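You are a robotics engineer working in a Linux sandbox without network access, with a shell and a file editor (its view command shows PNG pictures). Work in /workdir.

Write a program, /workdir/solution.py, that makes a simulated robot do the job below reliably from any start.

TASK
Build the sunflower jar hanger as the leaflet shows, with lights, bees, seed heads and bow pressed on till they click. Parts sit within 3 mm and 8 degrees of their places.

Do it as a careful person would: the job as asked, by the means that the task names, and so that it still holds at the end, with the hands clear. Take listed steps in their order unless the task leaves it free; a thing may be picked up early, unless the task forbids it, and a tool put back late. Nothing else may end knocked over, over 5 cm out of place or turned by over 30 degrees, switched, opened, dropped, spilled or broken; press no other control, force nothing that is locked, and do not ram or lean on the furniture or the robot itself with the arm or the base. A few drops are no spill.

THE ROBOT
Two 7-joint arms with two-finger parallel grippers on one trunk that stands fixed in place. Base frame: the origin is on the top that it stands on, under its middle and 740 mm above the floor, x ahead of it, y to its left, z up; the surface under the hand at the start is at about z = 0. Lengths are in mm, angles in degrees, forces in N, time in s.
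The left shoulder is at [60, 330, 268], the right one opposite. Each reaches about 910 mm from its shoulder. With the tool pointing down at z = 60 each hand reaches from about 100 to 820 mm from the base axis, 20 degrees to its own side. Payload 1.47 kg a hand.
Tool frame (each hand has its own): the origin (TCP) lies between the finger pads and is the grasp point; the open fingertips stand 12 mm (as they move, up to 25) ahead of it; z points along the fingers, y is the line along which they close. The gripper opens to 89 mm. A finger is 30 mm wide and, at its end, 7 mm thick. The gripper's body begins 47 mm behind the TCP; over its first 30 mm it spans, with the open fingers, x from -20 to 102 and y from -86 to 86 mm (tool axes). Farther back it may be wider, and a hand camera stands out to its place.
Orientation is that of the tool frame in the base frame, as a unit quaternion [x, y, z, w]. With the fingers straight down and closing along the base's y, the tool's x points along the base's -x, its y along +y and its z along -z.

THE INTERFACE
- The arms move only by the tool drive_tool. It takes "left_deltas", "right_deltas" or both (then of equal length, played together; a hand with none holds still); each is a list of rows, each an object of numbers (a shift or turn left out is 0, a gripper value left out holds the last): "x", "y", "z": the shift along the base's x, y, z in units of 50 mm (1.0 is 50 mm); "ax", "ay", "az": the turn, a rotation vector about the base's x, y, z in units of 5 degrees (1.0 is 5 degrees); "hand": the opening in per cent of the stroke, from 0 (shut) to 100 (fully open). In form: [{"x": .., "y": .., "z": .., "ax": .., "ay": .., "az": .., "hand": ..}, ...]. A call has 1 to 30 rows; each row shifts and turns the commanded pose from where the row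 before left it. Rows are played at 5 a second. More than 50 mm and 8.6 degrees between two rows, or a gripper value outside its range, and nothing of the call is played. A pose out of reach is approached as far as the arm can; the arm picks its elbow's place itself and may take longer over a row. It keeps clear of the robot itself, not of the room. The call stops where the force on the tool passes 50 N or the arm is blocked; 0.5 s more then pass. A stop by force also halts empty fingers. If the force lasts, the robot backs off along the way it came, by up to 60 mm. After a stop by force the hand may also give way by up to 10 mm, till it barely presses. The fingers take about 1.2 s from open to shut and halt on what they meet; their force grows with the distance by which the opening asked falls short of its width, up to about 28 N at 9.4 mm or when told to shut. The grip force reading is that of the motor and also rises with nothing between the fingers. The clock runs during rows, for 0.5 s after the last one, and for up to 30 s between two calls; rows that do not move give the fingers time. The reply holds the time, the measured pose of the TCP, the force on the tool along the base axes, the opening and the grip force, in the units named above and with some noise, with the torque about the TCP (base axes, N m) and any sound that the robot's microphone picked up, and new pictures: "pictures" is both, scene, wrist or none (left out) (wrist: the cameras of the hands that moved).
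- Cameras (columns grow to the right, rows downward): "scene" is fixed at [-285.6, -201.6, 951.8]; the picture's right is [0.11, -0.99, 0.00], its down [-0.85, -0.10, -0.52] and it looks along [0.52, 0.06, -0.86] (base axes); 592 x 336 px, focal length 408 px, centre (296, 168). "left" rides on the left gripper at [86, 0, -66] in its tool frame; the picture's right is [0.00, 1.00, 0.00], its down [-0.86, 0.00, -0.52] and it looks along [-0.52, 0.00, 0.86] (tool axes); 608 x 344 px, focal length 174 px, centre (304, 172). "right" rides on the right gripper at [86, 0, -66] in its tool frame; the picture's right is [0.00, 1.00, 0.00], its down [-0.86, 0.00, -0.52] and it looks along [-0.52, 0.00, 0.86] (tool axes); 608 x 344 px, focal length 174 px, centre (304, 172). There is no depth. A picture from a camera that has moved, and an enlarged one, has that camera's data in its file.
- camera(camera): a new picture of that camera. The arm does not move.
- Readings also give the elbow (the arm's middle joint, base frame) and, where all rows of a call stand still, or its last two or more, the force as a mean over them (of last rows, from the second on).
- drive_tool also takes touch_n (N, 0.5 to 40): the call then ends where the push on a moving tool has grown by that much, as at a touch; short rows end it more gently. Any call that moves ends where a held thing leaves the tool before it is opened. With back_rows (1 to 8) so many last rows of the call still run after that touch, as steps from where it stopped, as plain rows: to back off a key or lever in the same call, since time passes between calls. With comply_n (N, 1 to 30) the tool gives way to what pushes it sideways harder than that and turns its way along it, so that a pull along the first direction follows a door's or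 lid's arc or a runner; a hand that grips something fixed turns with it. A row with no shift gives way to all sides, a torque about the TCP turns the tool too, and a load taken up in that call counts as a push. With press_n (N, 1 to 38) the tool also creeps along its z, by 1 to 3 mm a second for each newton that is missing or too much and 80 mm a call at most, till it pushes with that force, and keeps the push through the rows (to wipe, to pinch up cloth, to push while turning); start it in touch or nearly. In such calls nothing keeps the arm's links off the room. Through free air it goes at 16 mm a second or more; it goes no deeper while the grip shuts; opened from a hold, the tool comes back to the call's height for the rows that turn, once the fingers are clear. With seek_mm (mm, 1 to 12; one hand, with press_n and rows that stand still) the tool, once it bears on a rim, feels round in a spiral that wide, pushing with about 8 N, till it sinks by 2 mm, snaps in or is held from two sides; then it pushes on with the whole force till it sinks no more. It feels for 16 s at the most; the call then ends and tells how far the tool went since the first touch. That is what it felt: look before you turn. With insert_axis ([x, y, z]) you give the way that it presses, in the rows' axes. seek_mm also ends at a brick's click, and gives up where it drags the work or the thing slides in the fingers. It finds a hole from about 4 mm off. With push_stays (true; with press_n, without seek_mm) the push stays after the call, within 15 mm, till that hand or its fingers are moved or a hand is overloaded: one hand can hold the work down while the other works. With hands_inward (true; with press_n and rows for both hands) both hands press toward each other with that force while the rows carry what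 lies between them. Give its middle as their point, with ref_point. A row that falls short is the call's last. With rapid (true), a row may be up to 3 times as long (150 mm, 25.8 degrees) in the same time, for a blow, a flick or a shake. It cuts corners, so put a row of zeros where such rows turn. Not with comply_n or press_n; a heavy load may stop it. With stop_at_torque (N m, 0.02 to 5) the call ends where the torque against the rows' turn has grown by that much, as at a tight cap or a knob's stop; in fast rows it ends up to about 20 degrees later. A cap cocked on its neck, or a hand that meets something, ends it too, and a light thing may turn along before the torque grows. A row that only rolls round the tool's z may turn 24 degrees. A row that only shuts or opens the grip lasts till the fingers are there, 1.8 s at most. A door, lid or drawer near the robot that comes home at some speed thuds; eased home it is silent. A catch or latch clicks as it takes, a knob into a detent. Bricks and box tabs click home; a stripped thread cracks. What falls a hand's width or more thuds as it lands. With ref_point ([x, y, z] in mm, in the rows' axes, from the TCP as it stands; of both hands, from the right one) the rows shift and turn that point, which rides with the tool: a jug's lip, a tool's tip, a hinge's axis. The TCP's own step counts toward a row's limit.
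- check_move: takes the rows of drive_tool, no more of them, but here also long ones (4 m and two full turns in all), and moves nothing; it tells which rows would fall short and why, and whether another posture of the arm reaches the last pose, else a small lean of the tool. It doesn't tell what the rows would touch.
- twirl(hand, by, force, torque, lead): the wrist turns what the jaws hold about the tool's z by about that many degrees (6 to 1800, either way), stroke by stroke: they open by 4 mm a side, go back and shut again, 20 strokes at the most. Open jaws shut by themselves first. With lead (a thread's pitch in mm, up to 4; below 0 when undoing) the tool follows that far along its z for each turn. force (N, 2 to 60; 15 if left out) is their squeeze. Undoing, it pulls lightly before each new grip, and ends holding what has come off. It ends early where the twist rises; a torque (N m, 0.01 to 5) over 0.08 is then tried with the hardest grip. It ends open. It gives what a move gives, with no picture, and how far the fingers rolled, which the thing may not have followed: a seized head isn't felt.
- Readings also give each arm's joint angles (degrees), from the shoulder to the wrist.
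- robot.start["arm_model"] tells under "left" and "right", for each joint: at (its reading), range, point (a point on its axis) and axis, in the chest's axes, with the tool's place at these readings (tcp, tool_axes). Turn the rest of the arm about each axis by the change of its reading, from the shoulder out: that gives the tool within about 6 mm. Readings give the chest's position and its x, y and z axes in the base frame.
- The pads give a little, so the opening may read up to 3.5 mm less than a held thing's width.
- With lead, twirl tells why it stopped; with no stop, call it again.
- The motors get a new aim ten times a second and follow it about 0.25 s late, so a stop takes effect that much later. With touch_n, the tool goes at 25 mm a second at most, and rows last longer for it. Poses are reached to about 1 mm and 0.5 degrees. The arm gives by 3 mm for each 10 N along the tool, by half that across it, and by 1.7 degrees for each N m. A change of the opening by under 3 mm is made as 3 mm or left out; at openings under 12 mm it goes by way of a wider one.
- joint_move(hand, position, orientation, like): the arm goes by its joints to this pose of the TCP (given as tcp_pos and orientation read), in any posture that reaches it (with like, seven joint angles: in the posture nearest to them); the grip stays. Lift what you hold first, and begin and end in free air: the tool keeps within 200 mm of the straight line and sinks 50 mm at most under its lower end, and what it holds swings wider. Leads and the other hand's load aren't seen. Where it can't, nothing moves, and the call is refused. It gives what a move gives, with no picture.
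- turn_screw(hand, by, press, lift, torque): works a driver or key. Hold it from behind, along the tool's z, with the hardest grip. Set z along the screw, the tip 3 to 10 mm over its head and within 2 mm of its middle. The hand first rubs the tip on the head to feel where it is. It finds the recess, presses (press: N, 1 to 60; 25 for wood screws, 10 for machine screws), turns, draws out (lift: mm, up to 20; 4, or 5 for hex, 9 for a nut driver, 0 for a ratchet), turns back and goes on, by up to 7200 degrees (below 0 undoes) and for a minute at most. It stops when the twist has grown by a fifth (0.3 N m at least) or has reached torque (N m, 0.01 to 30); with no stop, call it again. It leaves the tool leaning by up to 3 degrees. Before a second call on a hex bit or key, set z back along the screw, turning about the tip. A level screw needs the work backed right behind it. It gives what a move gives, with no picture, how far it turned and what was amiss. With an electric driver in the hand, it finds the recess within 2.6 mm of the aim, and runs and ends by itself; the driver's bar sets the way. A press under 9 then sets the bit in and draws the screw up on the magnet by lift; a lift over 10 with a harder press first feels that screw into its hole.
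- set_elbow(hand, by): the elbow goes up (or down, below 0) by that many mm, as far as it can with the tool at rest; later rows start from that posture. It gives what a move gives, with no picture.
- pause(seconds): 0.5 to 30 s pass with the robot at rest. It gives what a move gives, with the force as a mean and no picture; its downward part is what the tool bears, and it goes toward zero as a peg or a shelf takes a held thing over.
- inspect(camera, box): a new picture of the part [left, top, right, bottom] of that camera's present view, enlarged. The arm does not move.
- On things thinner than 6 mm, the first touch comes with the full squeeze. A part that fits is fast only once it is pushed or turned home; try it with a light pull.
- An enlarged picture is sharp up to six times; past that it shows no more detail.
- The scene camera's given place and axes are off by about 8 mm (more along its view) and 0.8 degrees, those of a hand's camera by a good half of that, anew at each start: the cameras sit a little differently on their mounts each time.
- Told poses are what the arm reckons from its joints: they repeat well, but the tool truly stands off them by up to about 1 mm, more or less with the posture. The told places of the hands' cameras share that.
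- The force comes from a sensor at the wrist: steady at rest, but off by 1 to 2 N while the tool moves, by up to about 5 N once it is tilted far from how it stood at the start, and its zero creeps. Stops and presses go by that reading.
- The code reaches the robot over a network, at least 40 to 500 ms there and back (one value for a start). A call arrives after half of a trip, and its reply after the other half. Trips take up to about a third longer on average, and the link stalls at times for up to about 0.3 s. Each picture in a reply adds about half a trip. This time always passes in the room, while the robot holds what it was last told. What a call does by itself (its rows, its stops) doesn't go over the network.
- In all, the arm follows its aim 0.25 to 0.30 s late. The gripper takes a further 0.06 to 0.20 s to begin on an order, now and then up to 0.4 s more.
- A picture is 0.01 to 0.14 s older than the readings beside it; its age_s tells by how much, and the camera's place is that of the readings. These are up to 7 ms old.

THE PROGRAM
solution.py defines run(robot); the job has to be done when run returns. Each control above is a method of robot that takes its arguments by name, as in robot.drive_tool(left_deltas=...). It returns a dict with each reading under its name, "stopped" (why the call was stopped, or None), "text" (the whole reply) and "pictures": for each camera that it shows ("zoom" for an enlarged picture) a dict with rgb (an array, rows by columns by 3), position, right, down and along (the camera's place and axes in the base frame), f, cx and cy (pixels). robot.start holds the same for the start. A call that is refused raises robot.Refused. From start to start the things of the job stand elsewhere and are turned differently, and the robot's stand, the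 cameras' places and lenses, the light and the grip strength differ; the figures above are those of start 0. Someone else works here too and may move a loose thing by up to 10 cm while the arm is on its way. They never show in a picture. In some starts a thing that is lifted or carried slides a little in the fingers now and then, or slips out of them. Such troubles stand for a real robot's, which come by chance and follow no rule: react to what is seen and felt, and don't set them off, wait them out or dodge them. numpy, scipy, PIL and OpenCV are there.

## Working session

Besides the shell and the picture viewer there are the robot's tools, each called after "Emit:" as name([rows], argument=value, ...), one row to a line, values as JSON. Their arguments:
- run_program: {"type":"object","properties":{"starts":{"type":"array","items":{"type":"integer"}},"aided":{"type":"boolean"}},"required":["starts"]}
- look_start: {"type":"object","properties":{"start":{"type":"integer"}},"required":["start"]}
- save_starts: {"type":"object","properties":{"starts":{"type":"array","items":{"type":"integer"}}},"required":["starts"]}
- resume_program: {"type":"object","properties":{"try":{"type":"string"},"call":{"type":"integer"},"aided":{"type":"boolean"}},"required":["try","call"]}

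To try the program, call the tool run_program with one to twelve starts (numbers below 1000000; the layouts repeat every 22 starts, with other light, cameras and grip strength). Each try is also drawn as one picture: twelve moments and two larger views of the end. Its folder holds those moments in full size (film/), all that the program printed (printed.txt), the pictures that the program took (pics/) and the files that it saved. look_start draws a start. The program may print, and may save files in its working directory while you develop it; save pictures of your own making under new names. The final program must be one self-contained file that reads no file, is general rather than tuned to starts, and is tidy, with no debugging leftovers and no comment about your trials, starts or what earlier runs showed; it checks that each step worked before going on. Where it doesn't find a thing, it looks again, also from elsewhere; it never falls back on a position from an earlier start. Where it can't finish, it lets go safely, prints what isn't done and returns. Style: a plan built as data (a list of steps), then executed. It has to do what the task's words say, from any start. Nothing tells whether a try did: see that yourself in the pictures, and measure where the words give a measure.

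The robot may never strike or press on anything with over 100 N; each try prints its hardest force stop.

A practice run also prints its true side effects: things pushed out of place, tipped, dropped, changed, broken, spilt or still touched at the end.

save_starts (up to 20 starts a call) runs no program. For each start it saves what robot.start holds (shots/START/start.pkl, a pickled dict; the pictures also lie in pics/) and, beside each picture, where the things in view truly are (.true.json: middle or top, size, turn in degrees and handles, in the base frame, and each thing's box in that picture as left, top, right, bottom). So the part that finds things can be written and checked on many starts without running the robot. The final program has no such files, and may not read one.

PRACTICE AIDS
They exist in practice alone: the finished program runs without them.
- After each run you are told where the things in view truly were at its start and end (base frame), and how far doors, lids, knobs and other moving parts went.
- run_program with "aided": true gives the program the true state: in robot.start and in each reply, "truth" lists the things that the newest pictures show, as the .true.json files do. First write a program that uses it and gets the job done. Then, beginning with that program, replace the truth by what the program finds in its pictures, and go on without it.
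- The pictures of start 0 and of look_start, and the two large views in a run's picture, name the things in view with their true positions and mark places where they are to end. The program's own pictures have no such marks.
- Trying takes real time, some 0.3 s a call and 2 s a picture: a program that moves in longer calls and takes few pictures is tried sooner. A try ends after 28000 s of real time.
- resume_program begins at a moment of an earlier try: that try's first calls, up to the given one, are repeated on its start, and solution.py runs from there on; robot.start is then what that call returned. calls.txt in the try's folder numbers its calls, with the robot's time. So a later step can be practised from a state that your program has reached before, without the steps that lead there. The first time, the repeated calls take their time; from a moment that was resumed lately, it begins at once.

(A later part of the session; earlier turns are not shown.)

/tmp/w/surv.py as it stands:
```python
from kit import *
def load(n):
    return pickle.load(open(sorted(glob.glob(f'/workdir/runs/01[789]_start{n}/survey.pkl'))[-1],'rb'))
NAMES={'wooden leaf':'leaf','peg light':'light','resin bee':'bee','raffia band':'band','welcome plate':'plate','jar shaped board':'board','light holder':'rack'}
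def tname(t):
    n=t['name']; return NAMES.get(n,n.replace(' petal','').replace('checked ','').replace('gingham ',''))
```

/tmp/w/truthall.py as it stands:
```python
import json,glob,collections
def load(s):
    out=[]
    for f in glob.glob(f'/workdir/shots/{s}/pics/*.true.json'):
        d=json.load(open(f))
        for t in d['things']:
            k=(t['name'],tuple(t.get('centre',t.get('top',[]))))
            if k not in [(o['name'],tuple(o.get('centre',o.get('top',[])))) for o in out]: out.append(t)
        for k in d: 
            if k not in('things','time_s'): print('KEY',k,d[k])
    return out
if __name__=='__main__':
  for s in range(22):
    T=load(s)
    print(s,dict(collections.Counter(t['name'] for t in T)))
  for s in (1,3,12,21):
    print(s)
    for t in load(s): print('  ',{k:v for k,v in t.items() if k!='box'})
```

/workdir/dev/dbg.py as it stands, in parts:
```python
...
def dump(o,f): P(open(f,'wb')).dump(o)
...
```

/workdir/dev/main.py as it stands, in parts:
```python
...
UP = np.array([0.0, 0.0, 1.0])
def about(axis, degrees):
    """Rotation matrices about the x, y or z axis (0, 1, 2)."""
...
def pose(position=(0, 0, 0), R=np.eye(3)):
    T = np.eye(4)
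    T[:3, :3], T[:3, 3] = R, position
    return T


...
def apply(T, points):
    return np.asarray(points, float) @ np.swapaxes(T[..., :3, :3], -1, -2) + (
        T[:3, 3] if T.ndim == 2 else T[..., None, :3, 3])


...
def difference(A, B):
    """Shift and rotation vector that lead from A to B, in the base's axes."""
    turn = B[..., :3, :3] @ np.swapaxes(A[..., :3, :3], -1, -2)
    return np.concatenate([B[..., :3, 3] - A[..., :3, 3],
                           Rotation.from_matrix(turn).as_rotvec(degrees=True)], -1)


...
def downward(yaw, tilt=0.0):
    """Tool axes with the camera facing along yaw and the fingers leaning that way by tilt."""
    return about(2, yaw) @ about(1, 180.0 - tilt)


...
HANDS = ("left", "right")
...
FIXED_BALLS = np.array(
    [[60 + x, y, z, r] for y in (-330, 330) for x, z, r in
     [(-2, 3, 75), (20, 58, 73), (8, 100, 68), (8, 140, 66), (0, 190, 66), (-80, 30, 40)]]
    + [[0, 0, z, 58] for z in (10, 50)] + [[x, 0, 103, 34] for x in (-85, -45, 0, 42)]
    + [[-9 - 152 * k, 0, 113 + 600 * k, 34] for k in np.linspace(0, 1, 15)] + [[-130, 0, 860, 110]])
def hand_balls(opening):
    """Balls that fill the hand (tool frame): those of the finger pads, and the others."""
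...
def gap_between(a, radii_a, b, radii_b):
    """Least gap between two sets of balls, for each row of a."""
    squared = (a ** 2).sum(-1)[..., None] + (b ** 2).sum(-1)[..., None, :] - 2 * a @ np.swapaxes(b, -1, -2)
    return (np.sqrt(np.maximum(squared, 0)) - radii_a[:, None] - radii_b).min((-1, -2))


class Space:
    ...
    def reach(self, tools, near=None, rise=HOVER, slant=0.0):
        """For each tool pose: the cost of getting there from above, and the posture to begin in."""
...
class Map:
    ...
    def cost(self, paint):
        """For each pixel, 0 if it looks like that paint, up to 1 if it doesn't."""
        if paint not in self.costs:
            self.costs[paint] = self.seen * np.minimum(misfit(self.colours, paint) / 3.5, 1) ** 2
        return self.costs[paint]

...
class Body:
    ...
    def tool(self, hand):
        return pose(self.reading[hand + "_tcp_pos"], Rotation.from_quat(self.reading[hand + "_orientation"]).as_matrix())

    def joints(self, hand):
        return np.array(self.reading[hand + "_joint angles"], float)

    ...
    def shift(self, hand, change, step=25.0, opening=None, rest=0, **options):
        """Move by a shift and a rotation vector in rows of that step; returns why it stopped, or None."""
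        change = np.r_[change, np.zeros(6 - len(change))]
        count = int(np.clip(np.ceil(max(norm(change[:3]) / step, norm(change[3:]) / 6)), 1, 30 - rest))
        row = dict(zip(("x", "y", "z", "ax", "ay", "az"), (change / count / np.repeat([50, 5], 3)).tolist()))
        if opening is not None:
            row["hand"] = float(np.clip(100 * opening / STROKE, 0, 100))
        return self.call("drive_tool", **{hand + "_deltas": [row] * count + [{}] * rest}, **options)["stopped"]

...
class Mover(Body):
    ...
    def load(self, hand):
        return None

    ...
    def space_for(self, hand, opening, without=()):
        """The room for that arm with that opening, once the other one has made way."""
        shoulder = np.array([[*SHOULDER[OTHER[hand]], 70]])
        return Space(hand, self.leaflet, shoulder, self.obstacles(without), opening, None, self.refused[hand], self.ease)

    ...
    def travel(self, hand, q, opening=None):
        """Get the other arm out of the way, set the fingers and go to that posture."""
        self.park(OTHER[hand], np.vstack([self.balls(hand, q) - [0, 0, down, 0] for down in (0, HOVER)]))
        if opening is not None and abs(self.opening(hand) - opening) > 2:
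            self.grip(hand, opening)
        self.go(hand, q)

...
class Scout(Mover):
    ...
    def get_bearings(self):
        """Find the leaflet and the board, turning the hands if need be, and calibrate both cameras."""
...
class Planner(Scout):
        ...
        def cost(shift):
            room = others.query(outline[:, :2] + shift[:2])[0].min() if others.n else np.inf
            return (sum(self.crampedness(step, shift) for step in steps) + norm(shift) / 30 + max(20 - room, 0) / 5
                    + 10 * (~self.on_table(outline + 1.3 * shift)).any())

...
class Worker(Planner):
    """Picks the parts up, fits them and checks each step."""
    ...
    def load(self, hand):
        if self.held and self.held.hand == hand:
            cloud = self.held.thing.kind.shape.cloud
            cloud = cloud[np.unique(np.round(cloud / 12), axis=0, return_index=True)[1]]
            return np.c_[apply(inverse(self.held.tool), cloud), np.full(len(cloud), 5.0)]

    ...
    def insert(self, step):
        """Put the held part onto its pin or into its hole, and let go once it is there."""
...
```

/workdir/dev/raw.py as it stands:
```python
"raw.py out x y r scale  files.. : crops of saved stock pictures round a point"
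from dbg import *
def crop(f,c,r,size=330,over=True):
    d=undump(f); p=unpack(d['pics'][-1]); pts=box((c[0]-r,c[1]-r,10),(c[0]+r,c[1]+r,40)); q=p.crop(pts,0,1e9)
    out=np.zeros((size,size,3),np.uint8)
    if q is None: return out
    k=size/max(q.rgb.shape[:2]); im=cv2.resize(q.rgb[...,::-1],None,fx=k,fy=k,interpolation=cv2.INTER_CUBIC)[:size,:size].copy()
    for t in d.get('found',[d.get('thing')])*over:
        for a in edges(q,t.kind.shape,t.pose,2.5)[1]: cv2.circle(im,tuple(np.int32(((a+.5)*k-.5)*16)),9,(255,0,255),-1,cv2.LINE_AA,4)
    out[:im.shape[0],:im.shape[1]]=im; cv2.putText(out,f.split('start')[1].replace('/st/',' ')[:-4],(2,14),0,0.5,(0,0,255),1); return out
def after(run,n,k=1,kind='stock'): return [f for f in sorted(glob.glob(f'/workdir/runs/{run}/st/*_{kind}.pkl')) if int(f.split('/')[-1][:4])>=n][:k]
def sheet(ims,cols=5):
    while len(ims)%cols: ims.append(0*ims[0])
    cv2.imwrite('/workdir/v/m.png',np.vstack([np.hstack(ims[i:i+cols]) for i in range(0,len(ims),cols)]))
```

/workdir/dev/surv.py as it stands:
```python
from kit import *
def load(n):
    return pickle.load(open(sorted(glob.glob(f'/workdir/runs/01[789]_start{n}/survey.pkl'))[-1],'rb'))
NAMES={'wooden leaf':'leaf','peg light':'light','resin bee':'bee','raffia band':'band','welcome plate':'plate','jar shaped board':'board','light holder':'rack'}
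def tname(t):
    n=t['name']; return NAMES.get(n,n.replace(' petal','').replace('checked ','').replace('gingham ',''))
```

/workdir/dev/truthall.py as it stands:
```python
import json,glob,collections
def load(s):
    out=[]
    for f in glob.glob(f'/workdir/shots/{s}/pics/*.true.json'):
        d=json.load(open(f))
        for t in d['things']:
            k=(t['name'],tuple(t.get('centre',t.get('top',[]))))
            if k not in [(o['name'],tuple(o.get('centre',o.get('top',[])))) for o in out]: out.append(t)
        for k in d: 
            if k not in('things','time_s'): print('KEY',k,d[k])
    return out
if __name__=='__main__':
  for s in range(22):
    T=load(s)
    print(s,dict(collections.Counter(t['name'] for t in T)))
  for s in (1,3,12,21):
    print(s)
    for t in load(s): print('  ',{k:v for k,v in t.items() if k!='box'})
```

View /workdir/v/m.png

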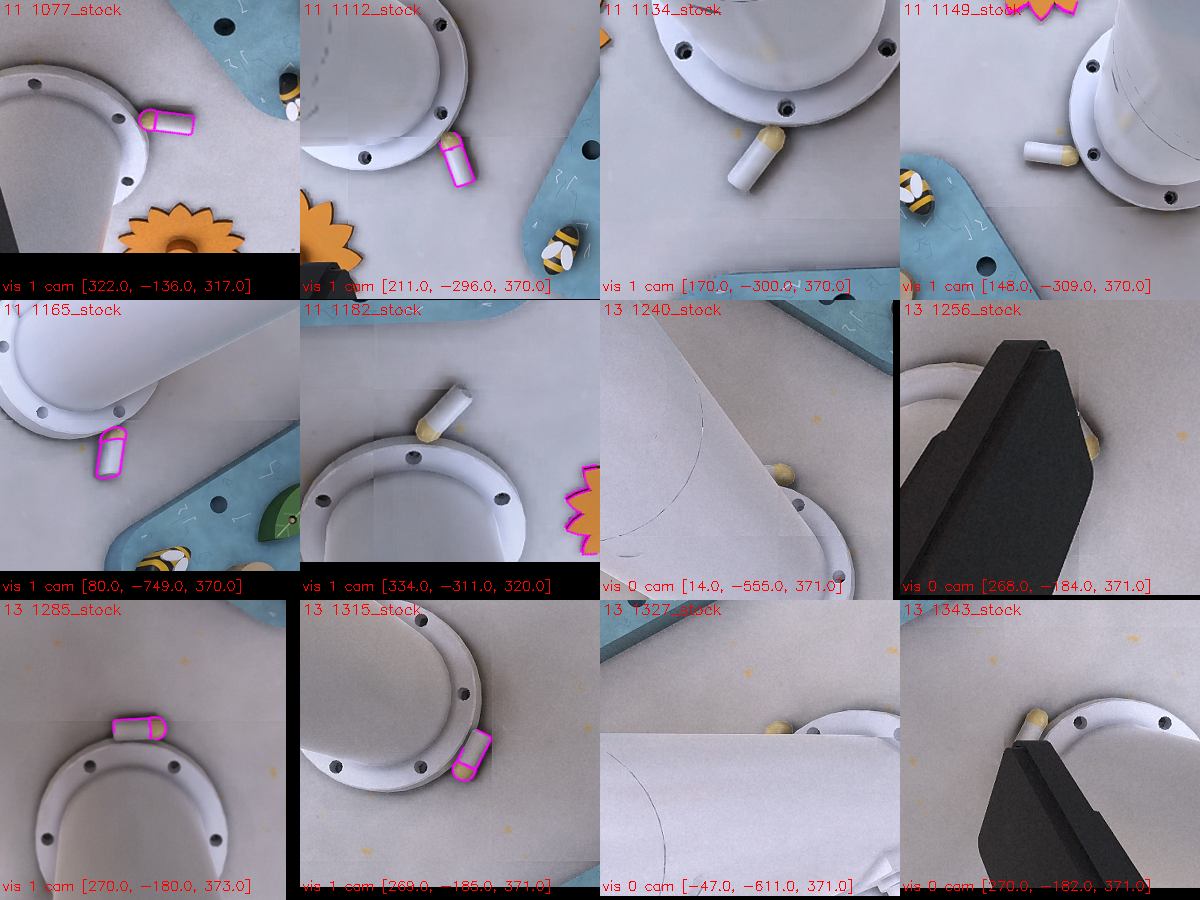

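```bash
cd /workdir; for n in 1575 1598 1633 1725 1765 1910; do awk -v a=$n '$1>a && $1<=a+14 && /touch_n/' runs/040_start11/log.txt | cut -c1-300 | sed 's/drive_tool//; s/, .a[xyz].: [-0-9.]*//g'; echo; done; grep -E "SWEEP" runs/040_start13/trace.txt | cut -c1-170 | head -8
```

```text
1578 2339.6  {'right_deltas': (4, {'x': -0.0, 'y': 0.007, 'z': -0.346}), 'touch_n': 6} [155.1, -384.5, 58.0] q [-47.8, -40.1, 33.4, 177.4, 17.9, 64.8, 67.8] F [1.6, -0.2, 0.1] w 0.0  
1579 2342.3  {'right_deltas': (10, {'x': -0.001, 'y': -0.001, 'z': -0.056}), 'touch_n': 4} [155.0, -384.3, 39.0] q [-45.8, -32.9, 31.2, 178.5, 15.7, 57.1, 70.9] F [1.5, -0.1, 0.0] w 0.0  
1580 2343.1  {'right_deltas': (23, {'x': 0.02, 'y': 0.076}), 'touch_n': 6} [155.1, -384.3, 39.0] q [-45.8, -32.9, 31.2, 178.5, 15.7, 57.1, 70.9] F [1.4, -0.2, 0.0] w 0.0  

1601 2383.9  {'right_deltas': (4, {'x': -0.002, 'y': 0.004, 'z': -0.351}), 'touch_n': 6} [154.2, -386.1, 57.2] q [-44.3, -38.3, 28.1, 177.6, 13.9, 63.5, -109.5] F [1.6, -0.6, -0.5] w 0.0  
1602 2386.5  {'right_deltas': (10, {'x': 0.0, 'y': 0.0, 'z': -0.055}), 'touch_n': 4} [154.8, -386.0, 38.9] q [-45.1, -32.2, 29.4, 178.4, 14.0, 56.7, -108.4] F [1.4, -0.3, 0.1] w 0.0  
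1603 2387.4  {'right_deltas': (23, {'x': 0.02, 'y': 0.076}), 'touch_n': 6} [154.9, -386.0, 39.0] q [-45.1, -32.2, 29.4, 178.4, 14.0, 56.7, -108.4] F [1.5, -0.3, -0.1] w 0.0  

1640 2448.0  {'left_deltas': (4, {'x': -0.0, 'y': -0.005, 'z': -0.352}), 'touch_n': 6} [171.8, -317.6, 57.7] q [55.9, 69.8, 41.9, 47.2, -16.9, 82.9, 156.8] F [-0.2, 0.9, -0.7] w 0.0  
1641 2450.7  {'left_deltas': (10, {'x': 0.001, 'y': 0.001, 'z': -0.056}), 'touch_n': 4} [172.4, -317.1, 35.5] q [55.8, 71.2, 41.2, 48.2, -17.0, 80.7, 156.2] F [-0.6, 0.6, -0.3] w 0.0  
1642 2451.5  {'left_deltas': (23, {'x': -0.02, 'y': -0.076}), 'touch_n': 6} [172.4, -317.1, 35.6] q [55.8, 71.2, 41.2, 48.2, -17.0, 80.7, 156.2] F [-0.5, 0.7, -0.3] w 0.0  

1731 2621.6  {'right_deltas': (4, {'x': -0.004, 'y': -0.001, 'z': -0.348}), 'touch_n': 6} [153.4, -385.5, 57.9] q [-87.2, 24.1, 74.2, 154.7, 152.0, -49.0, -59.7] F [1.6, -0.6, -0.1] w 0.0  
1732 2624.2  {'right_deltas': (10, {'x': 0.001, 'y': 0.0, 'z': -0.056}), 'touch_n': 4} [153.9, -385.5, 38.6] q [-80.4, 27.5, 67.8, 154.8, 147.4, -46.4, -54.7] F [1.8, -0.5, -0.1] w 0.0  
1733 2625.1  {'right_deltas': (23, {'x': 0.02, 'y': 0.076}), 'touch_n': 6} [153.9, -385.5, 38.6] q [-80.4, 27.5, 67.8, 154.8, 147.4, -46.4, -54.7] F [1.8, -0.5, -0.1] w 0.0  

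1769 2691.1  {'right_deltas': (4, {'x': -0.002, 'y': 0.011, 'z': -0.356}), 'touch_n': 6} [171.8, -316.8, 56.8] q [55.8, 20.4, -68.4, 154.0, -154.3, -47.6, 67.0] F [1.4, -0.3, -0.2] w 0.0  
1770 2693.7  {'right_deltas': (10, {'x': 0.001, 'y': -0.001, 'z': -0.054}), 'touch_n': 4} [171.9, -317.3, 38.0] q [49.7, 24.4, -63.0, 154.2, -149.4, -45.3, 61.3] F [1.8, -0.6, -0.3] w 0.0  
1771 2694.6  {'right_deltas': (23, {'x': -0.02, 'y': -0.076}), 'touch_n': 6} [171.9, -317.3, 38.0] q [49.7, 24.4, -63.0, 154.2, -149.4, -45.3, 61.3] F [1.7, -0.5, -0.3] w 0.0  

1918 2924.8  {'left_deltas': (4, {'x': 0.015, 'y': -0.004, 'z': -0.347}), 'touch_n': 6} [174.0, -318.2, 57.3] q [55.6, 69.6, 41.7, 47.5, -16.7, 82.5, -23.3] F [-0.2, 0.9, -0.1] w 0.0  
1919 2927.9  {'left_deltas': (10, {'x': -0.003, 'y': 0.002, 'z': -0.055}), 'touch_n': 4} [172.1, -316.8, 33.3] q [50.4, 78.9, 61.8, 46.4, -37.5, 85.3, -17.5] F [-0.4, 1.1, 0.2] w 0.0  
1920 2928.8  {'left_deltas': (23, {'x': -0.02, 'y': -0.076}), 'touch_n': 6} [172.3, -317.0, 33.7] q [50.4, 78.9, 61.8, 46.3, -37.5, 85.3, -17.5] F [-0.4, 1.1, 0.2] w 0.0  

[1256 1601s]   SWEEP light@[123.3, -299.7, 6.5] y-56.2 l89.0 None ease 1.3 cpu21
[1267 1641s]   SWEEP light@[123.3, -299.7, 6.5] y-56.2 l89.0 None ease 1.3 cpu21
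[1285 1680s]   SWEEP light@[122.8, -299.7, 6.5] y-56.0 l89.0 None ease 1.3 cpu20
[1299 1728s]   SWEEP light@[122.8, -299.7, 6.5] y-56.0 l89.0 None ease 1.3 cpu21
[1315 1762s]   SWEEP light@[122.8, -299.3, 6.5] y-56.3 l89.0 None ease 1.3 cpu21
[1327 1799s]   SWEEP light@[122.8, -299.3, 6.5] y-56.3 l89.0 None ease 1.3 cpu20
[1343 1834s]   SWEEP light@[122.8, -299.3, 6.5] y-56.3 l89.0 None ease 1.3 cpu21
[1354 1873s]   SWEEP light@[122.8, -299.3, 6.5] y-56.3 l89.0 None ease 1.3 cpu20
```

```bash
cd /workdir; cat dev/t_probe2.py | head -40; cat dev/t_rescue.py | head -30
```

```text
from t_ref import *
from scipy.optimize import least_squares
P=pickle.load(open('probe_all.pkl','rb'))
H=[];Fr=[];why=[]
def rel(B):
    out=[]
    for cy in(-330,330): out.append(B-[60,cy,0,0])
    return min(out,key=lambda b:norm(b[:,:2]).min())
for p in P:
    Q=p['Q']
    if 'body' in p['why'] and len(Q)>2:
        q=(Q[-1]+Q[-2])/2; g=gaps(dict(p,q=q))
        if min(g['self'][0],g['pole'][0]+12)>20 and min(g['ownbase'][0],g['othbase'][0])<45: H.append(rel(allballs(p['hand'],q,p['w'])[12:]))
    if len(Q)>2: Fr.append(rel(allballs(p['hand'],Q[-2],p['w'])[12:]))
H=np.array(H);Fr=np.array(Fr); print(len(H),len(Fr))
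grp=np.array([0]*6+[1,1,2,3,4,4]*2+[5]*4+[6,7,7,8,9,9]+[10]*(H.shape[1]-28))
print(H.shape, len(grp))
def gap(B,base,dr): return (norm(B[:,:,None,:3]-base[:,:3])-(B[:,:,3]+dr[grp])[:,:,None]-base[:,3]).min((1,2))
def mk(x): return np.array([[a,0,z,r] for a,z,r in x[:18].reshape(6,3)])
x0=np.r_[[0,0,68, 35,40,58, 20,85,58, 8,125,58, 0,160,56, 0,200,58],np.zeros(11)]
for reg in (10,0.7):
    f=lambda x:np.r_[gap(H,mk(x),x[18:]),np.minimum(gap(Fr,mk(x),x[18:]),0),0.1*(x[:18]-x0[:18]),reg*x[18:]*(3 if reg>5 else 1)]
    r=least_squares(f,x0,loss='soft_l1',f_scale=2); x=r.x
    print(mk(x).round().tolist(),x[18:].round(1)); print('hit',np.percentile(gap(H,mk(x),x[18:]),[0,5,25,50,75,95,98,100]).round(1),'free',np.sort(gap(Fr,mk(x),x[18:]))[:12].round())
from dbg import *
def last(run): return sorted(glob.glob(f'/workdir/runs/{run}/st/*_trouble.pkl'))[-1]
def any_holds(thing):
    rest=thing.kind.shape.resting(thing.pose[:3,:3]); pts=apply(rest,thing.kind.shape.points); mid=(pts.min(0)+pts.max(0))/2
    spans={yaw:np.ptp(pts@about(2,yaw)[:,1]) for yaw in range(0,180,15)}
    return [Hold(s,(y,y+180),(1.8,2*mid[2]),mid[:2],(0,25,-25,45,55,-45,-64),rest,s-min(spans.values()),13) for y,s in spans.items() if s<70]
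if __name__=='__main__':
  for run in ('035_start6','035_start20','035_start18'):
    w=restore(last(run)); th=[t for t in w.things if t.kind is BEE]
    print(run,[(r1(t.middle),r1(np.degrees(np.arccos(t.pose[2,2])))) for t in th])
    for t in th:
        old=BEE.holds
        for w.ease in (0,1,1.3):
            BEE.holds=tuple(any_holds(t)); t0=time.time(); ways=w.grips(t); BEE.holds=old
            print('  ease',w.ease,len(ways),len(w.grips(t)),'%.1fs'%(time.time()-t0),[(x.hand,r1(x.cost),r1(lean_of(t.pose@x.tool)),r1(x.hold.width)) for x in ways[:3]])
```

```bash
cd /workdir; grep -l check_move dev/*.py; sed -n 1,60p dev/t_probe.py | cut -c1-260; cat dev/kit.py | cut -c1-240 | head -50
```

```text
from t_ref import *
from collections import Counter
def data():
    P=sum((pickle.load(open(f,'rb')) for f in sorted(glob.glob('/workdir/runs/028_start*/probe.pkl'))),[]); out=[]
    for p in P:
        m=re.search(r'\(row (\d+): ([^;]*);',p['text']); k=int(m[1]) if m else 31; p['why']=m[2] if m else 'none'
        q=p['q']; T=p['T'].copy(); Q=[q]
        for i in range(min(k,30)):
            T=pose(T[:3,3]+p['d'][:3],twist(p['d'])[:3,:3]@T[:3,:3]); q=follow(p['hand'],q,T,1)[0]; Q.append(q)
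        p['Q']=np.array(Q); p['k']=k; out.append(p)
    return out
if __name__=='__main__':
    P=data(); pickle.dump(P,open('probe_all.pkl','wb')); print(Counter(p['why'] for p in P))
    S={}
    for p in P:
        if 'meet' in p['why'] or 'itself' in p['why']:
            g=gaps(dict(p,q=(p['Q'][-1]+p['Q'][-2])/2)); k=min(g,key=lambda k:g[k][0]); b=g[k][1]+(12 if k=='self' else 5)
            S.setdefault((p['why'][-12:],k,'link' if b<18 else 'finger' if b<24 or b>=40 else 'body' if b<37 else 'cam'),[]).append(g[k][0])
    for k,v in sorted(S.items()): print(k,len(v),np.percentile(v,[0,10,50,90,100]).round())
import sys,pickle,time,glob,os; sys.path.insert(0,'/workdir/dev')
from main import *
import truthall
from mont import mont
np.set_printoptions(suppress=True,linewidth=200,precision=2)
def pack(p):
    return dict(jpg=cv2.imencode('.jpg',p.rgb,[cv2.IMWRITE_JPEG_QUALITY,96,cv2.IMWRITE_JPEG_SAMPLING_FACTOR,cv2.IMWRITE_JPEG_SAMPLING_FACTOR_444])[1],hid=cv2.imencode('.png',p.hidden)[1],camera=p.camera,f=p.f,centre=p.centre,hand=p.hand,too
def unpack(d):
    return Picture(cv2.imdecode(d['jpg'],1),d['camera'],d['f'],d['centre'],d['hand'],d['tool'],d['opening'],d['white'],cv2.imdecode(d['hid'],0))
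def overlay(p,things,scale=1,margin=10,crop=True):
    q=p.crop(np.vstack([t.points for t in things]),margin,1e9) if crop else p
    if q is None: return np.zeros((10,10,3),np.uint8)
    im=cv2.resize(q.rgb[...,::-1],None,fx=scale,fy=scale,interpolation=cv2.INTER_CUBIC if scale>=1 else cv2.INTER_AREA)
    for t in things:
        for a in edges(q,t.kind.shape,t.pose,2.5)[1]: cv2.circle(im,tuple(np.int32(((a+0.5)*scale-0.5)*16)),10,(255,0,255),-1,cv2.LINE_AA,4)
    return im
class Fake:
    Refused=Exception
    def __init__(s,n): s.start=pickle.load(open(f'/workdir/shots/{n}/start.pkl','rb'))
class Logged:
    "wraps the robot: writes every call to log.txt"
    def __init__(s,robot): s.r=robot; s.start=robot.start; s.Refused=robot.Refused; s.f=open('log.txt','w'); s.n=0; s.truth={}; s.maxf=0
    def __getattr__(s,name):
        def f(**k):
            short={a:(np.round(b,1).tolist() if a in('position','like') else (len(b),{x:round(y,3) for x,y in b[0].items() if y}) if 'deltas' in a else b) for a,b in k.items() if a!='orientation'}
            try: r=getattr(s.r,name)(**k)
            except s.Refused as e: print('REFUSED',name,short,e,file=s.f,flush=True); raise
            s.n+=1; h=k.get('hand') or ('left' if 'left_deltas' in k else 'right' if 'right_deltas' in k else None)
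            print(s.n,r.get('t'),name,short,*([r[h+'_tcp_pos'],'q',r[h+'_joint angles'],'F',r[h+'_wrist_force'],'w',r[h+'_grip_width']] if h else []),(r.get('stopped') or '')[:70],r.get('heard',''),file=s.f,flush=True)
            if h: s.maxf=max(s.maxf,r[h+'_wrist_force'][2])
            if name in('camera','inspect'):
                for t in r.get('truth',[]): s.truth[(t['name'],*t.get('centre',[]))]=t
            return r
        return f
```

```bash
cd /workdir; cat > dev/x_base.py <<'E'
"experiment: how near the fingertips may come to an arm's base"
import sys; sys.path.insert(0,'/workdir/dev')
from dbg import *
import re
def tool_at(c,az,r,tilt,roll,op,z=2):
    out=about(2,az)[:,0]; R=about(2,az)@about(1,tilt)@downward(roll)
    if R[:,2]@out>1e-6: R=about(2,az)@about(1,-tilt)@downward(roll)
    p=hand_balls(op)[0]; b=p[:,:3]@R.T; low=(b[:,2]-p[:,3]).min(); tip=b[:,2]<low+14
    inner=(b[tip]@out-p[tip,3]).min()
    return pose(c+out*(r-inner)+(z-low)*UP,R)
def row(d,op): return dict(zip(("x","y","z","ax","ay","az"),(d/np.repeat([50,5],3)).tolist()))|dict(hand=op/.889)
def run(robot):
    w=Worker(robot); w.get_bearings(); w.things=[]; c=np.array([60,-330.,0]); res=[]
    for hand in HANDS:
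        for az in (0,40,80):
            for roll in (180,90,270,0):
                T=tool_at(c,az,170,25,roll,0,90); cost,q=w.space_for(hand,46).reach([T],w.joints(hand),rise=0)
                if np.isinf(cost[0]): continue
                try: w.travel(hand,q[0],0)
                except Trouble as e: continue
                line=[]
                for op in (0,46):
                    for tilt in (0,25,45,55):
                        G=tool_at(c,az,140,tilt,roll,op); d=np.r_[-3*about(2,az)[:,0],0,0,0]
                        r=robot.check_move(**{hand+'_deltas':[row(difference(w.tool(hand),G),op)]+[row(d,op)]*29})
                        m=re.search(r'\(row (\d+): ([^;]*);',r['text']); k=int(m[1]) if m else 31
                        F=pose((k-2)*d[:3])@G; pads,rest=hand_balls(op); g=[gap_between(apply(F,b[:,:3]),b[:,3],FIXED_BALLS[:,:3],FIXED_BALLS[:,3]) for b in (pads,rest)]
                        line.append(f"{op}/{tilt}:{140-3*(k-2)}({g[0]:.0f},{g[1]:.0f}){'' if m and 'body' in m[2] else '*'}"); res.append(dict(hand=hand,az=az,roll=roll,op=op,tilt=tilt,k=k,G=G,d=d,q=w.joints(hand),text=r['text']))
                print(hand,az,roll,*line,file=open('probe.txt','a'))
    pickle.dump(res,open('probe.pkl','wb'))
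E
cp dev/x_base.py solution.py
```

```text
(no output)
```

Emit:
run_program(starts=[6], aided=true)

```text
start 6: the program ran to its end; ended at 178 s after 268 calls; force stops 0; side effects: none; picture: runs/041_start6/film.png
truly, at the start (base frame, mm): jar shaped board middle [361.0, -200.0, 27.0], turned -91.0 degrees; wooden leaf middle [200.0, -271.0, 5.0], turned 79.0 degrees; wooden leaf middle [386.0, -447.0, 5.0], turned -72.0 degrees; large orange petal ring middle [294.0, -537.0, 6.0], turned -92.0 degrees; large yellow petal ring middle [410.0, -559.0, 6.0], turned -117.0 degrees; small orange petal ring middle [309.0, -677.0, 6.0], turned -16.0 degrees; small yellow petal ring middle [549.0, -496.0, 6.0], turned -87.0 degrees; raffia band middle [325.0, 13.0, 6.0], turned -92.0 degrees; welcome plate middle [556.0, 77.0, 5.0], turned -101.0 degrees; peg light middle [557.0, 84.0, 15.0], turned 45.0 degrees; peg light middle [433.0, 19.0, 6.0], turned 133.0 degrees; peg light middle [506.0, 91.0, 6.0], turned 117.0 degrees; peg light middle [451.0, 236.0, 6.0], turned 74.0 degrees; resin bee middle [478.0, 30.0, 7.0], turned -96.0 degrees; resin bee middle [647.0, 146.0, 7.0], turned 95.0 degrees; resin bee middle [456.0, 281.0, 7.0], turned 66.0 degrees
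truly, at the end (base frame, mm): jar shaped board middle [361.0, -200.0, 27.0], turned -91.0 degrees; wooden leaf middle [200.0, -271.0, 5.0], turned 79.0 degrees; wooden leaf middle [386.0, -447.0, 5.0], turned -72.0 degrees; large orange petal ring middle [294.0, -537.0, 6.0], turned -92.0 degrees; large yellow petal ring middle [410.0, -559.0, 6.0], turned -117.0 degrees; small yellow petal ring middle [549.0, -496.0, 6.0], turned -87.0 degrees; raffia band middle [325.0, 13.0, 6.0], turned -92.0 degrees; welcome plate middle [556.0, 77.0, 5.0], turned -101.0 degrees; peg light middle [557.0, 84.0, 15.0], turned 45.0 degrees; peg light middle [433.0, 19.0, 6.0], turned 133.0 degrees; peg light middle [171.0, -68.0, 6.0], turned -180.0 degrees; peg light middle [506.0, 91.0, 6.0], turned 117.0 degrees; resin bee middle [478.0, 30.0, 7.0], turned -96.0 degrees; resin bee middle [456.0, 281.0, 7.0], turned 66.0 degrees; red seed head middle [587.0, -592.0, 6.0], turned 67.0 degrees; brown seed head middle [209.0, -664.0, 6.0], turned -1.0 degrees
```

```bash
cd /workdir; cat runs/041_start6/probe.txt; python3 - <<'E'
import pickle,re,collections
P=pickle.load(open('/workdir/runs/041_start6/probe.pkl','rb')); print(P[1]['text'][:600])
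print(collections.Counter((re.search(r'\(row (\d+): ([^;]*);',p['text']) or [0,0,0])[2] for p in P))
E
```

```text
left 40 180 0/0:143(57,27)* 0/25:71(-5,0) 0/45:80(-8,9) 0/55:77(-10,12) 46/0:143(58,26)* 46/25:71(-3,3) 46/45:80(-8,11) 46/55:77(-10,14)
left 40 90 0/0:143(52,11)* 0/25:92(12,-4) 0/45:68(-5,-6) 0/55:62(-11,-5) 46/0:140(49,8)* 46/25:119(-13,-16) 46/45:101(-23,-8) 46/55:95(-23,-1)
left 40 270 0/0:143(52,11)* 0/25:92(12,-4) 0/45:68(-5,-6) 0/55:62(-11,-5) 46/0:143(52,11)* 46/25:119(-13,-16) 46/45:101(-23,-8) 46/55:95(-23,-1)
left 40 0 0/0:143(57,-30) 0/25:107(28,-14) 0/45:77(-11,-9) 0/55:77(-10,12) 46/0:143(58,-30) 46/25:107(29,-14) 46/45:77(-10,-10) 46/55:77(-10,13)
left 80 180 0/0:104(29,-7) 0/25:62(-11,2) 0/45:71(-12,12) 0/55:68(-12,15) 46/0:104(30,-7) 46/25:62(-7,1) 46/45:71(-7,13) 46/55:68(-8,15)
left 80 90 0/0:113(35,-7) 0/25:83(9,0) 0/45:59(-15,-2) 0/55:53(-21,-1)* 46/0:92(15,-25) 46/25:110(-10,-20) 46/45:92(-19,-4) 46/55:86(-20,3)
left 80 270 0/0:113(35,-7) 0/25:83(9,0) 0/45:59(-15,-2) 0/55:56(-18,2) 46/0:92(15,-25) 46/25:110(-10,-20) 46/45:92(-19,-4) 46/55:86(-20,3)
left 80 0 0/0:143(68,-25) 0/25:101(27,-15) 0/45:71(-12,-10) 0/55:68(-12,10) 46/0:143(69,-25) 46/25:104(33,-12) 46/45:71(-7,-11) 46/55:68(-8,9)
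right 0 180 0/0:143(52,23)* 0/25:74(-6,-1) 0/45:83(-10,8) 0/55:83(-10,14) 46/0:143(55,23)* 46/25:74(-1,5) 46/45:83(-5,13) 46/55:83(-5,19)
right 0 90 0/0:143(48,6)* 0/25:98(14,-3) 0/45:71(-6,-9) 0/55:65(-9,-8) 46/0:143(48,6)* 46/25:125(-12,-16) 46/45:107(-21,-8) 46/55:101(-22,-1)
right 0 270 0/0:143(48,6)* 0/25:98(14,-3) 0/45:71(-6,-9) 0/55:65(-9,-8) 46/0:143(48,6)* 46/25:125(-12,-16) 46/45:107(-21,-8) 46/55:101(-22,-1)
right 0 0 0/0:143(52,-32) 0/25:110(26,-13) 0/45:86(-8,-2) 0/55:83(-10,14) 46/0:143(55,-32) 46/25:113(32,-10) 46/45:86(-3,-3) 46/55:83(-5,17)
right 40 180 0/0:143(57,27)* 0/25:71(-5,0) 0/45:80(-8,9) 0/55:77(-10,12) 46/0:143(58,26)* 46/25:71(-3,3) 46/45:80(-8,11) 46/55:77(-10,14)
right 40 90 0/0:143(52,11)* 0/25:95(15,-1) 0/45:68(-5,-6) 0/55:62(-11,-5) 46/0:143(52,11)* 46/25:122(-10,-13) 46/45:101(-23,-8) 46/55:95(-23,-1)
right 40 270 0/0:143(52,11)* 0/25:95(15,-1) 0/45:68(-5,-6) 0/55:62(-11,-5) 46/0:143(52,11)* 46/25:122(-10,-13) 46/45:101(-23,-8) 46/55:95(-23,-1)
right 40 0 0/0:143(57,-30) 0/25:107(28,-14) 0/45:77(-11,-9) 0/55:77(-10,12) 46/0:143(58,-30) 46/25:107(29,-14) 46/45:77(-10,-10) 46/55:77(-10,13)
right 80 180 0/0:143(68,31)* 0/25:62(-11,2) 0/45:71(-12,12) 0/55:68(-12,15) 46/0:143(69,31)* 46/25:62(-7,1) 46/45:71(-7,13) 46/55:68(-8,15)
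right 80 90 0/0:143(64,23)* 0/25:83(9,0) 0/45:59(-15,-2) 0/55:53(-21,-1)* 46/0:143(64,24)* 46/25:110(-10,-20) 46/45:92(-19,-4) 46/55:86(-20,3)
right 80 270 0/0:143(64,23)* 0/25:83(9,0) 0/45:59(-15,-2) 0/55:53(-21,-1)* 46/0:143(64,24)* 46/25:110(-10,-20) 46/45:92(-19,-4) 46/55:86(-20,3)
right 80 0 0/0:143(68,-25)* 0/25:101(27,-15) 0/45:71(-12,-10) 0/55:68(-12,10) 46/0:143(69,-25)* 46/25:104(33,-12) 46/45:71(-7,-11) 46/55:68(-8,9)
left hand would fall short: row 25, 26, 27, 28, 29, 30 (row 25: the arm would meet the robot's body; short by 4.0 mm and 0.0 degrees; no clear posture reaches the last pose from here)
Counter({"the arm would meet the robot's body": 131, 'joint 4 at its end (1 is at the shoulder)': 20, 'the arm would meet the other arm': 6, 0: 3})
```

```bash
cd /workdir/dev; python3 - <<'E'
from raw import *
ims=[crop(f,(280,-250),110,600) for f in after('040_start1',2378,3)[::2]]
sheet(ims,2)
E
grep -n "noway\|free way\|stopped on" ../runs/040_start1/trace.txt | cut -c1-140 | grep TROUBLE; awk -F'[][ ]' '$2+0>=1383 && $2+0<=2048' ../runs/040_start1/trace.txt | grep -E "light@|light\[|SWEEP" | cut -c1-170 | head -8
```

```text
580:[2666 4021s] TROUBLE Trouble there is no free way for the right arm
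588:[2707 4088s] TROUBLE Trouble the right arm was stopped on its way: it fell short
653:[3107 4631s] TROUBLE Trouble the right arm was stopped on its way: it fell short
[1383 2050s]   CHECK light 4 True q0.97 rel [-0.4, 0.2, 0.0, 0.8, 1.4, -0.1] light@[215.8, -166.8, 20.9] y-93.1 l1.6 T[216.0, -166.0, 21.0] y-164.0 tilt0 z[4.0, 39.0]
[1857 2815s]   stock [503.0, 160.0] 444.0 cpu7 found ['rack@[383.0, 160.2, 8.0] y-0.1 l0.0 ', 'light@[500.0, -190.6, 13.9] y142.8 l88.4 T[500.0, -198.0, 6.0] y140.0 tilt8
[1857 2815s]   SWEEP light@[500.0, -190.6, 13.9] y142.8 l88.4 ('left', [493.3, -151.3, 40.0], 'z', [0.42, 0.0, -0.91], [-0.0, -90.0, 0.0]) ease 1.3 cpu23
[1894 2895s]   stock [500.0, -236.0] 444.0 cpu4 found ['large yellow ring@[468.2, -546.3, 6.0] y9.8 l0.0 T[470.0, -547.0, 6.0] y-93.0 tilt0 z[0.0, 12.0]', 'light@[498.0, 
[1894 2895s]   SWEEP light@[498.0, -198.4, 6.5] y51.8 l89.0 ('right', [490.5, -158.3, 35.2], 'z', [0.38, -0.42, -0.82], [-0.0, -90.0, 0.0]) ease 1.3 cpu23
[1914 2950s]   stock [493.0, -244.0] 444.0 cpu12 found ['large orange ring[187.0, -546.0]', 'large yellow ring[468.0, -546.0]', 'small yellow ring[676.0, -506.0]', 'red s
[1914 2950s]   SWEEP light@[496.0, -210.2, 6.5] y47.0 l89.0 ('right', [496.3, -240.7, 28.5], 'z', [0.48, -0.31, -0.82], [-23.3, 86.9, 0.0]) ease 1.3 cpu24
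[1939 3011s]   stock [484.0, -167.0] 444.0 cpu9 found ['large yellow ring[468.0, -546.0]', 'brown seed head[424.0, -446.0]', 'bow[254.0, 157.0]', 'light[482.0, -192.0]'] 
```

View /workdir/v/m.png

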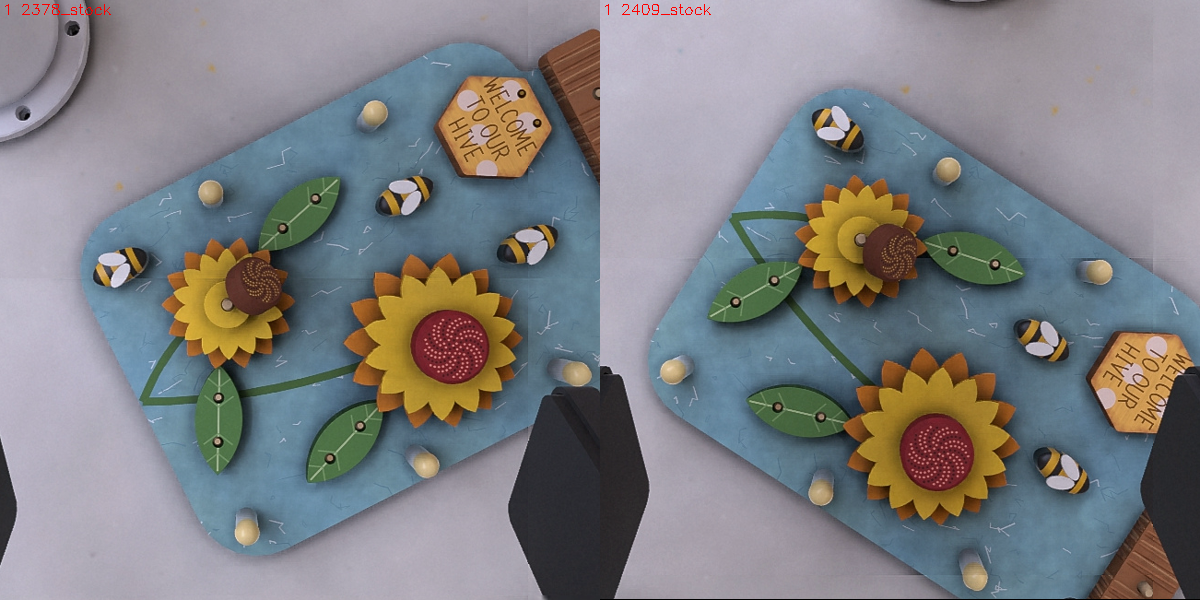

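```bash
cd /workdir/dev; cat t_fall.py; cat t_stock.py | cut -c1-250; cat ed.py
```

```text
from t_stock import *
import raw
def redo(f,names):
    d,top=remap(f); top.fallen=[k for k in LOOSE_KINDS if any(n in k.name for n in names)]; t0=time.time()
    found,unk=top.things(d['others']); return d,top,[t for t in found if t.kind in top.fallen],time.time()-t0
def show(top,ths,f,c=None,r=50):
    c=ths[0].middle if ths else c; r=max(ths[0].kind.shape.radius*1.4,25) if ths else r
    q=top.picture.crop(box((c[0]-r,c[1]-r,c[2]-10),(c[0]+r,c[1]+r,c[2]+10)),0,1e9); size=260; out=np.zeros((size,size,3),np.uint8)
    if q is None: return out
    k=size/max(q.rgb.shape[:2]); im=cv2.resize(q.rgb[...,::-1],None,fx=k,fy=k,interpolation=cv2.INTER_CUBIC)[:size,:size].copy()
    for t in ths:
        for a in edges(q,t.kind.shape,t.pose,2.5)[1]: cv2.circle(im,tuple(np.int32(((a+.5)*k-.5)*16)),8,(255,0,255),-1,cv2.LINE_AA,4)
    out[:im.shape[0],:im.shape[1]]=im; cv2.putText(out,f.split('start')[1].replace('/st/',' ')[:-10]+(' %.0f'%np.degrees(np.arccos(ths[0].pose[2,2])) if ths else ''),(2,14),0,0.5,(0,0,255),1); return out
def cases(L):
    ims=[]
    for run,n,k,name,c in L:
        for f in raw.after(run,n,k):
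            d,top,th,dt=redo(f,[name]); th=[t for t in th if c is None or norm(t.middle[:2]-c)<60]
            tr=[(t['centre'],t['tilt']) for t in d['truth'] if name in tname(t) and 'centre' in t and (c is None or norm(np.array(t['centre'][:2])-c)<60)]
            print(f[14:-10],'%.0fs'%dt,[(r1(t.middle,0),round(np.degrees(np.arccos(np.clip(t.pose[2,2],-1,1))))) for t in th],'T',tr[:1],flush=True)
            if th or c is not None: ims.append(show(top,th,f,None if c is None else (*c,25)))
    raw.sheet(ims,7)
if __name__=='__main__':
    cases([('033_start17',3629,2,'small yellow',(336,-344)),('033_start12',1025,2,'small yellow',None),('033_start17',1030,5,'large orange',(360,-215)),('033_start19',1421,5,'small orange',(278,-321)),
    ('033_start18',1093,3,'red',(275,260)),('033_start18',1210,4,'brown',(289,280)),('033_start7',1117,4,'large orange',(374,-228)),('033_start12',1192,3,'red',None)])
from dbg import *
def remap(f):
    d=undump(f); p=unpack(d['pics'][0]); m,r=d['middle'],d['radius']
    w=restore(sorted(glob.glob(os.path.dirname(f)+'/*_state.pkl'))[0]); slant=1.25 if r>200 else 2
    def oi(points):
        rays=points-p.camera[:3,3]; return w.on_table(points)&(norm(rays[...,:2])<-slant*rays[...,2])&(norm(points[...,:2]-m[:2])<r)
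    area=level(np.mgrid[-r:r:25j,-r:r:25j].reshape(2,-1).T+m[:2],6); area=area[oi(area)&p.shows(p.project(area))]
    return d,Map(p,area[:,:2].min(0)-r/12,area[:,:2].max(0)+r/12,1.0,oi)
def ds(t): return f'{t.kind.name}{r1(t.middle,0)}'+('' if t.lies_level else ' ASLANT %.0f'%np.degrees(np.arccos(t.rest[2,:3]@t.pose[2,:3])))
if __name__=='__main__':
  ims=[]; T=0;N=0
  for f in sorted(sum((glob.glob(f'/workdir/runs/{a}/st/*_stock.pkl') for a in sys.argv[2:]),[])):
    d,top=remap(f); t0=time.time(); found,unk=top.things(d['others']); T+=time.time()-t0; N+=1
    new=[t for t in found if not any(o.kind.name==t.kind.name and norm(o.middle-t.middle)<4 for o in d['found'])]; gone=[t for t in d['found'] if not any(o.kind.name==t.kind.name and norm(o.middle-t.middle)<4 for o in found)]
    if new or gone:
        print(f[14:-10],int(d['radius']),'new',[ds(t) for t in new],'gone',[ds(t) for t in gone],flush=True)
        for t in new:
            im=overlay(top.picture,[t],2,14); im=cv2.resize(im,None,fx=230/max(im.shape),fy=230/max(im.shape)); cv2.putText(im,f[23:-10].replace('/st','')+t.kind.name[:10],(2,12),0,0.45,(0,0,255),1); ims.append(im)
  print(N,'%.0fs'%T)
  if ims: cv2.imwrite(f'/workdir/v/{sys.argv[1]}.png',mont(ims[:48],8))
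def sub(f,a,b,n=1):
    import glob
    f=glob.glob('/workdir/dev/src/'+f+'*')[0]
    s=open(f).read(); assert s.count(a)>=1,(f,a); assert n==0 or s.count(a)==1,('many',f,a); open(f,'w').write(s.replace(a,b))
def setm(f,name,text):
    "replace a method or function by name"
    import glob,re
    f=glob.glob('/workdir/dev/src/'+f+'*')[0]; L=open(f).read().split('\n')
    i=[k for k,l in enumerate(L) if re.match(r'\s*def '+name+r'\(',l)]; assert len(i)==1,(name,i); i=i[0]; ind=len(L[i])-len(L[i].lstrip()); j=i+1
    while j<len(L) and (not L[j].strip() or len(L[j])-len(L[j].lstrip())>ind): j+=1
    while not L[j-1].strip(): j-=1
    L[i:j]=text.strip('\n').split('\n') if text else []; open(f,'w').write('\n'.join(L))
```

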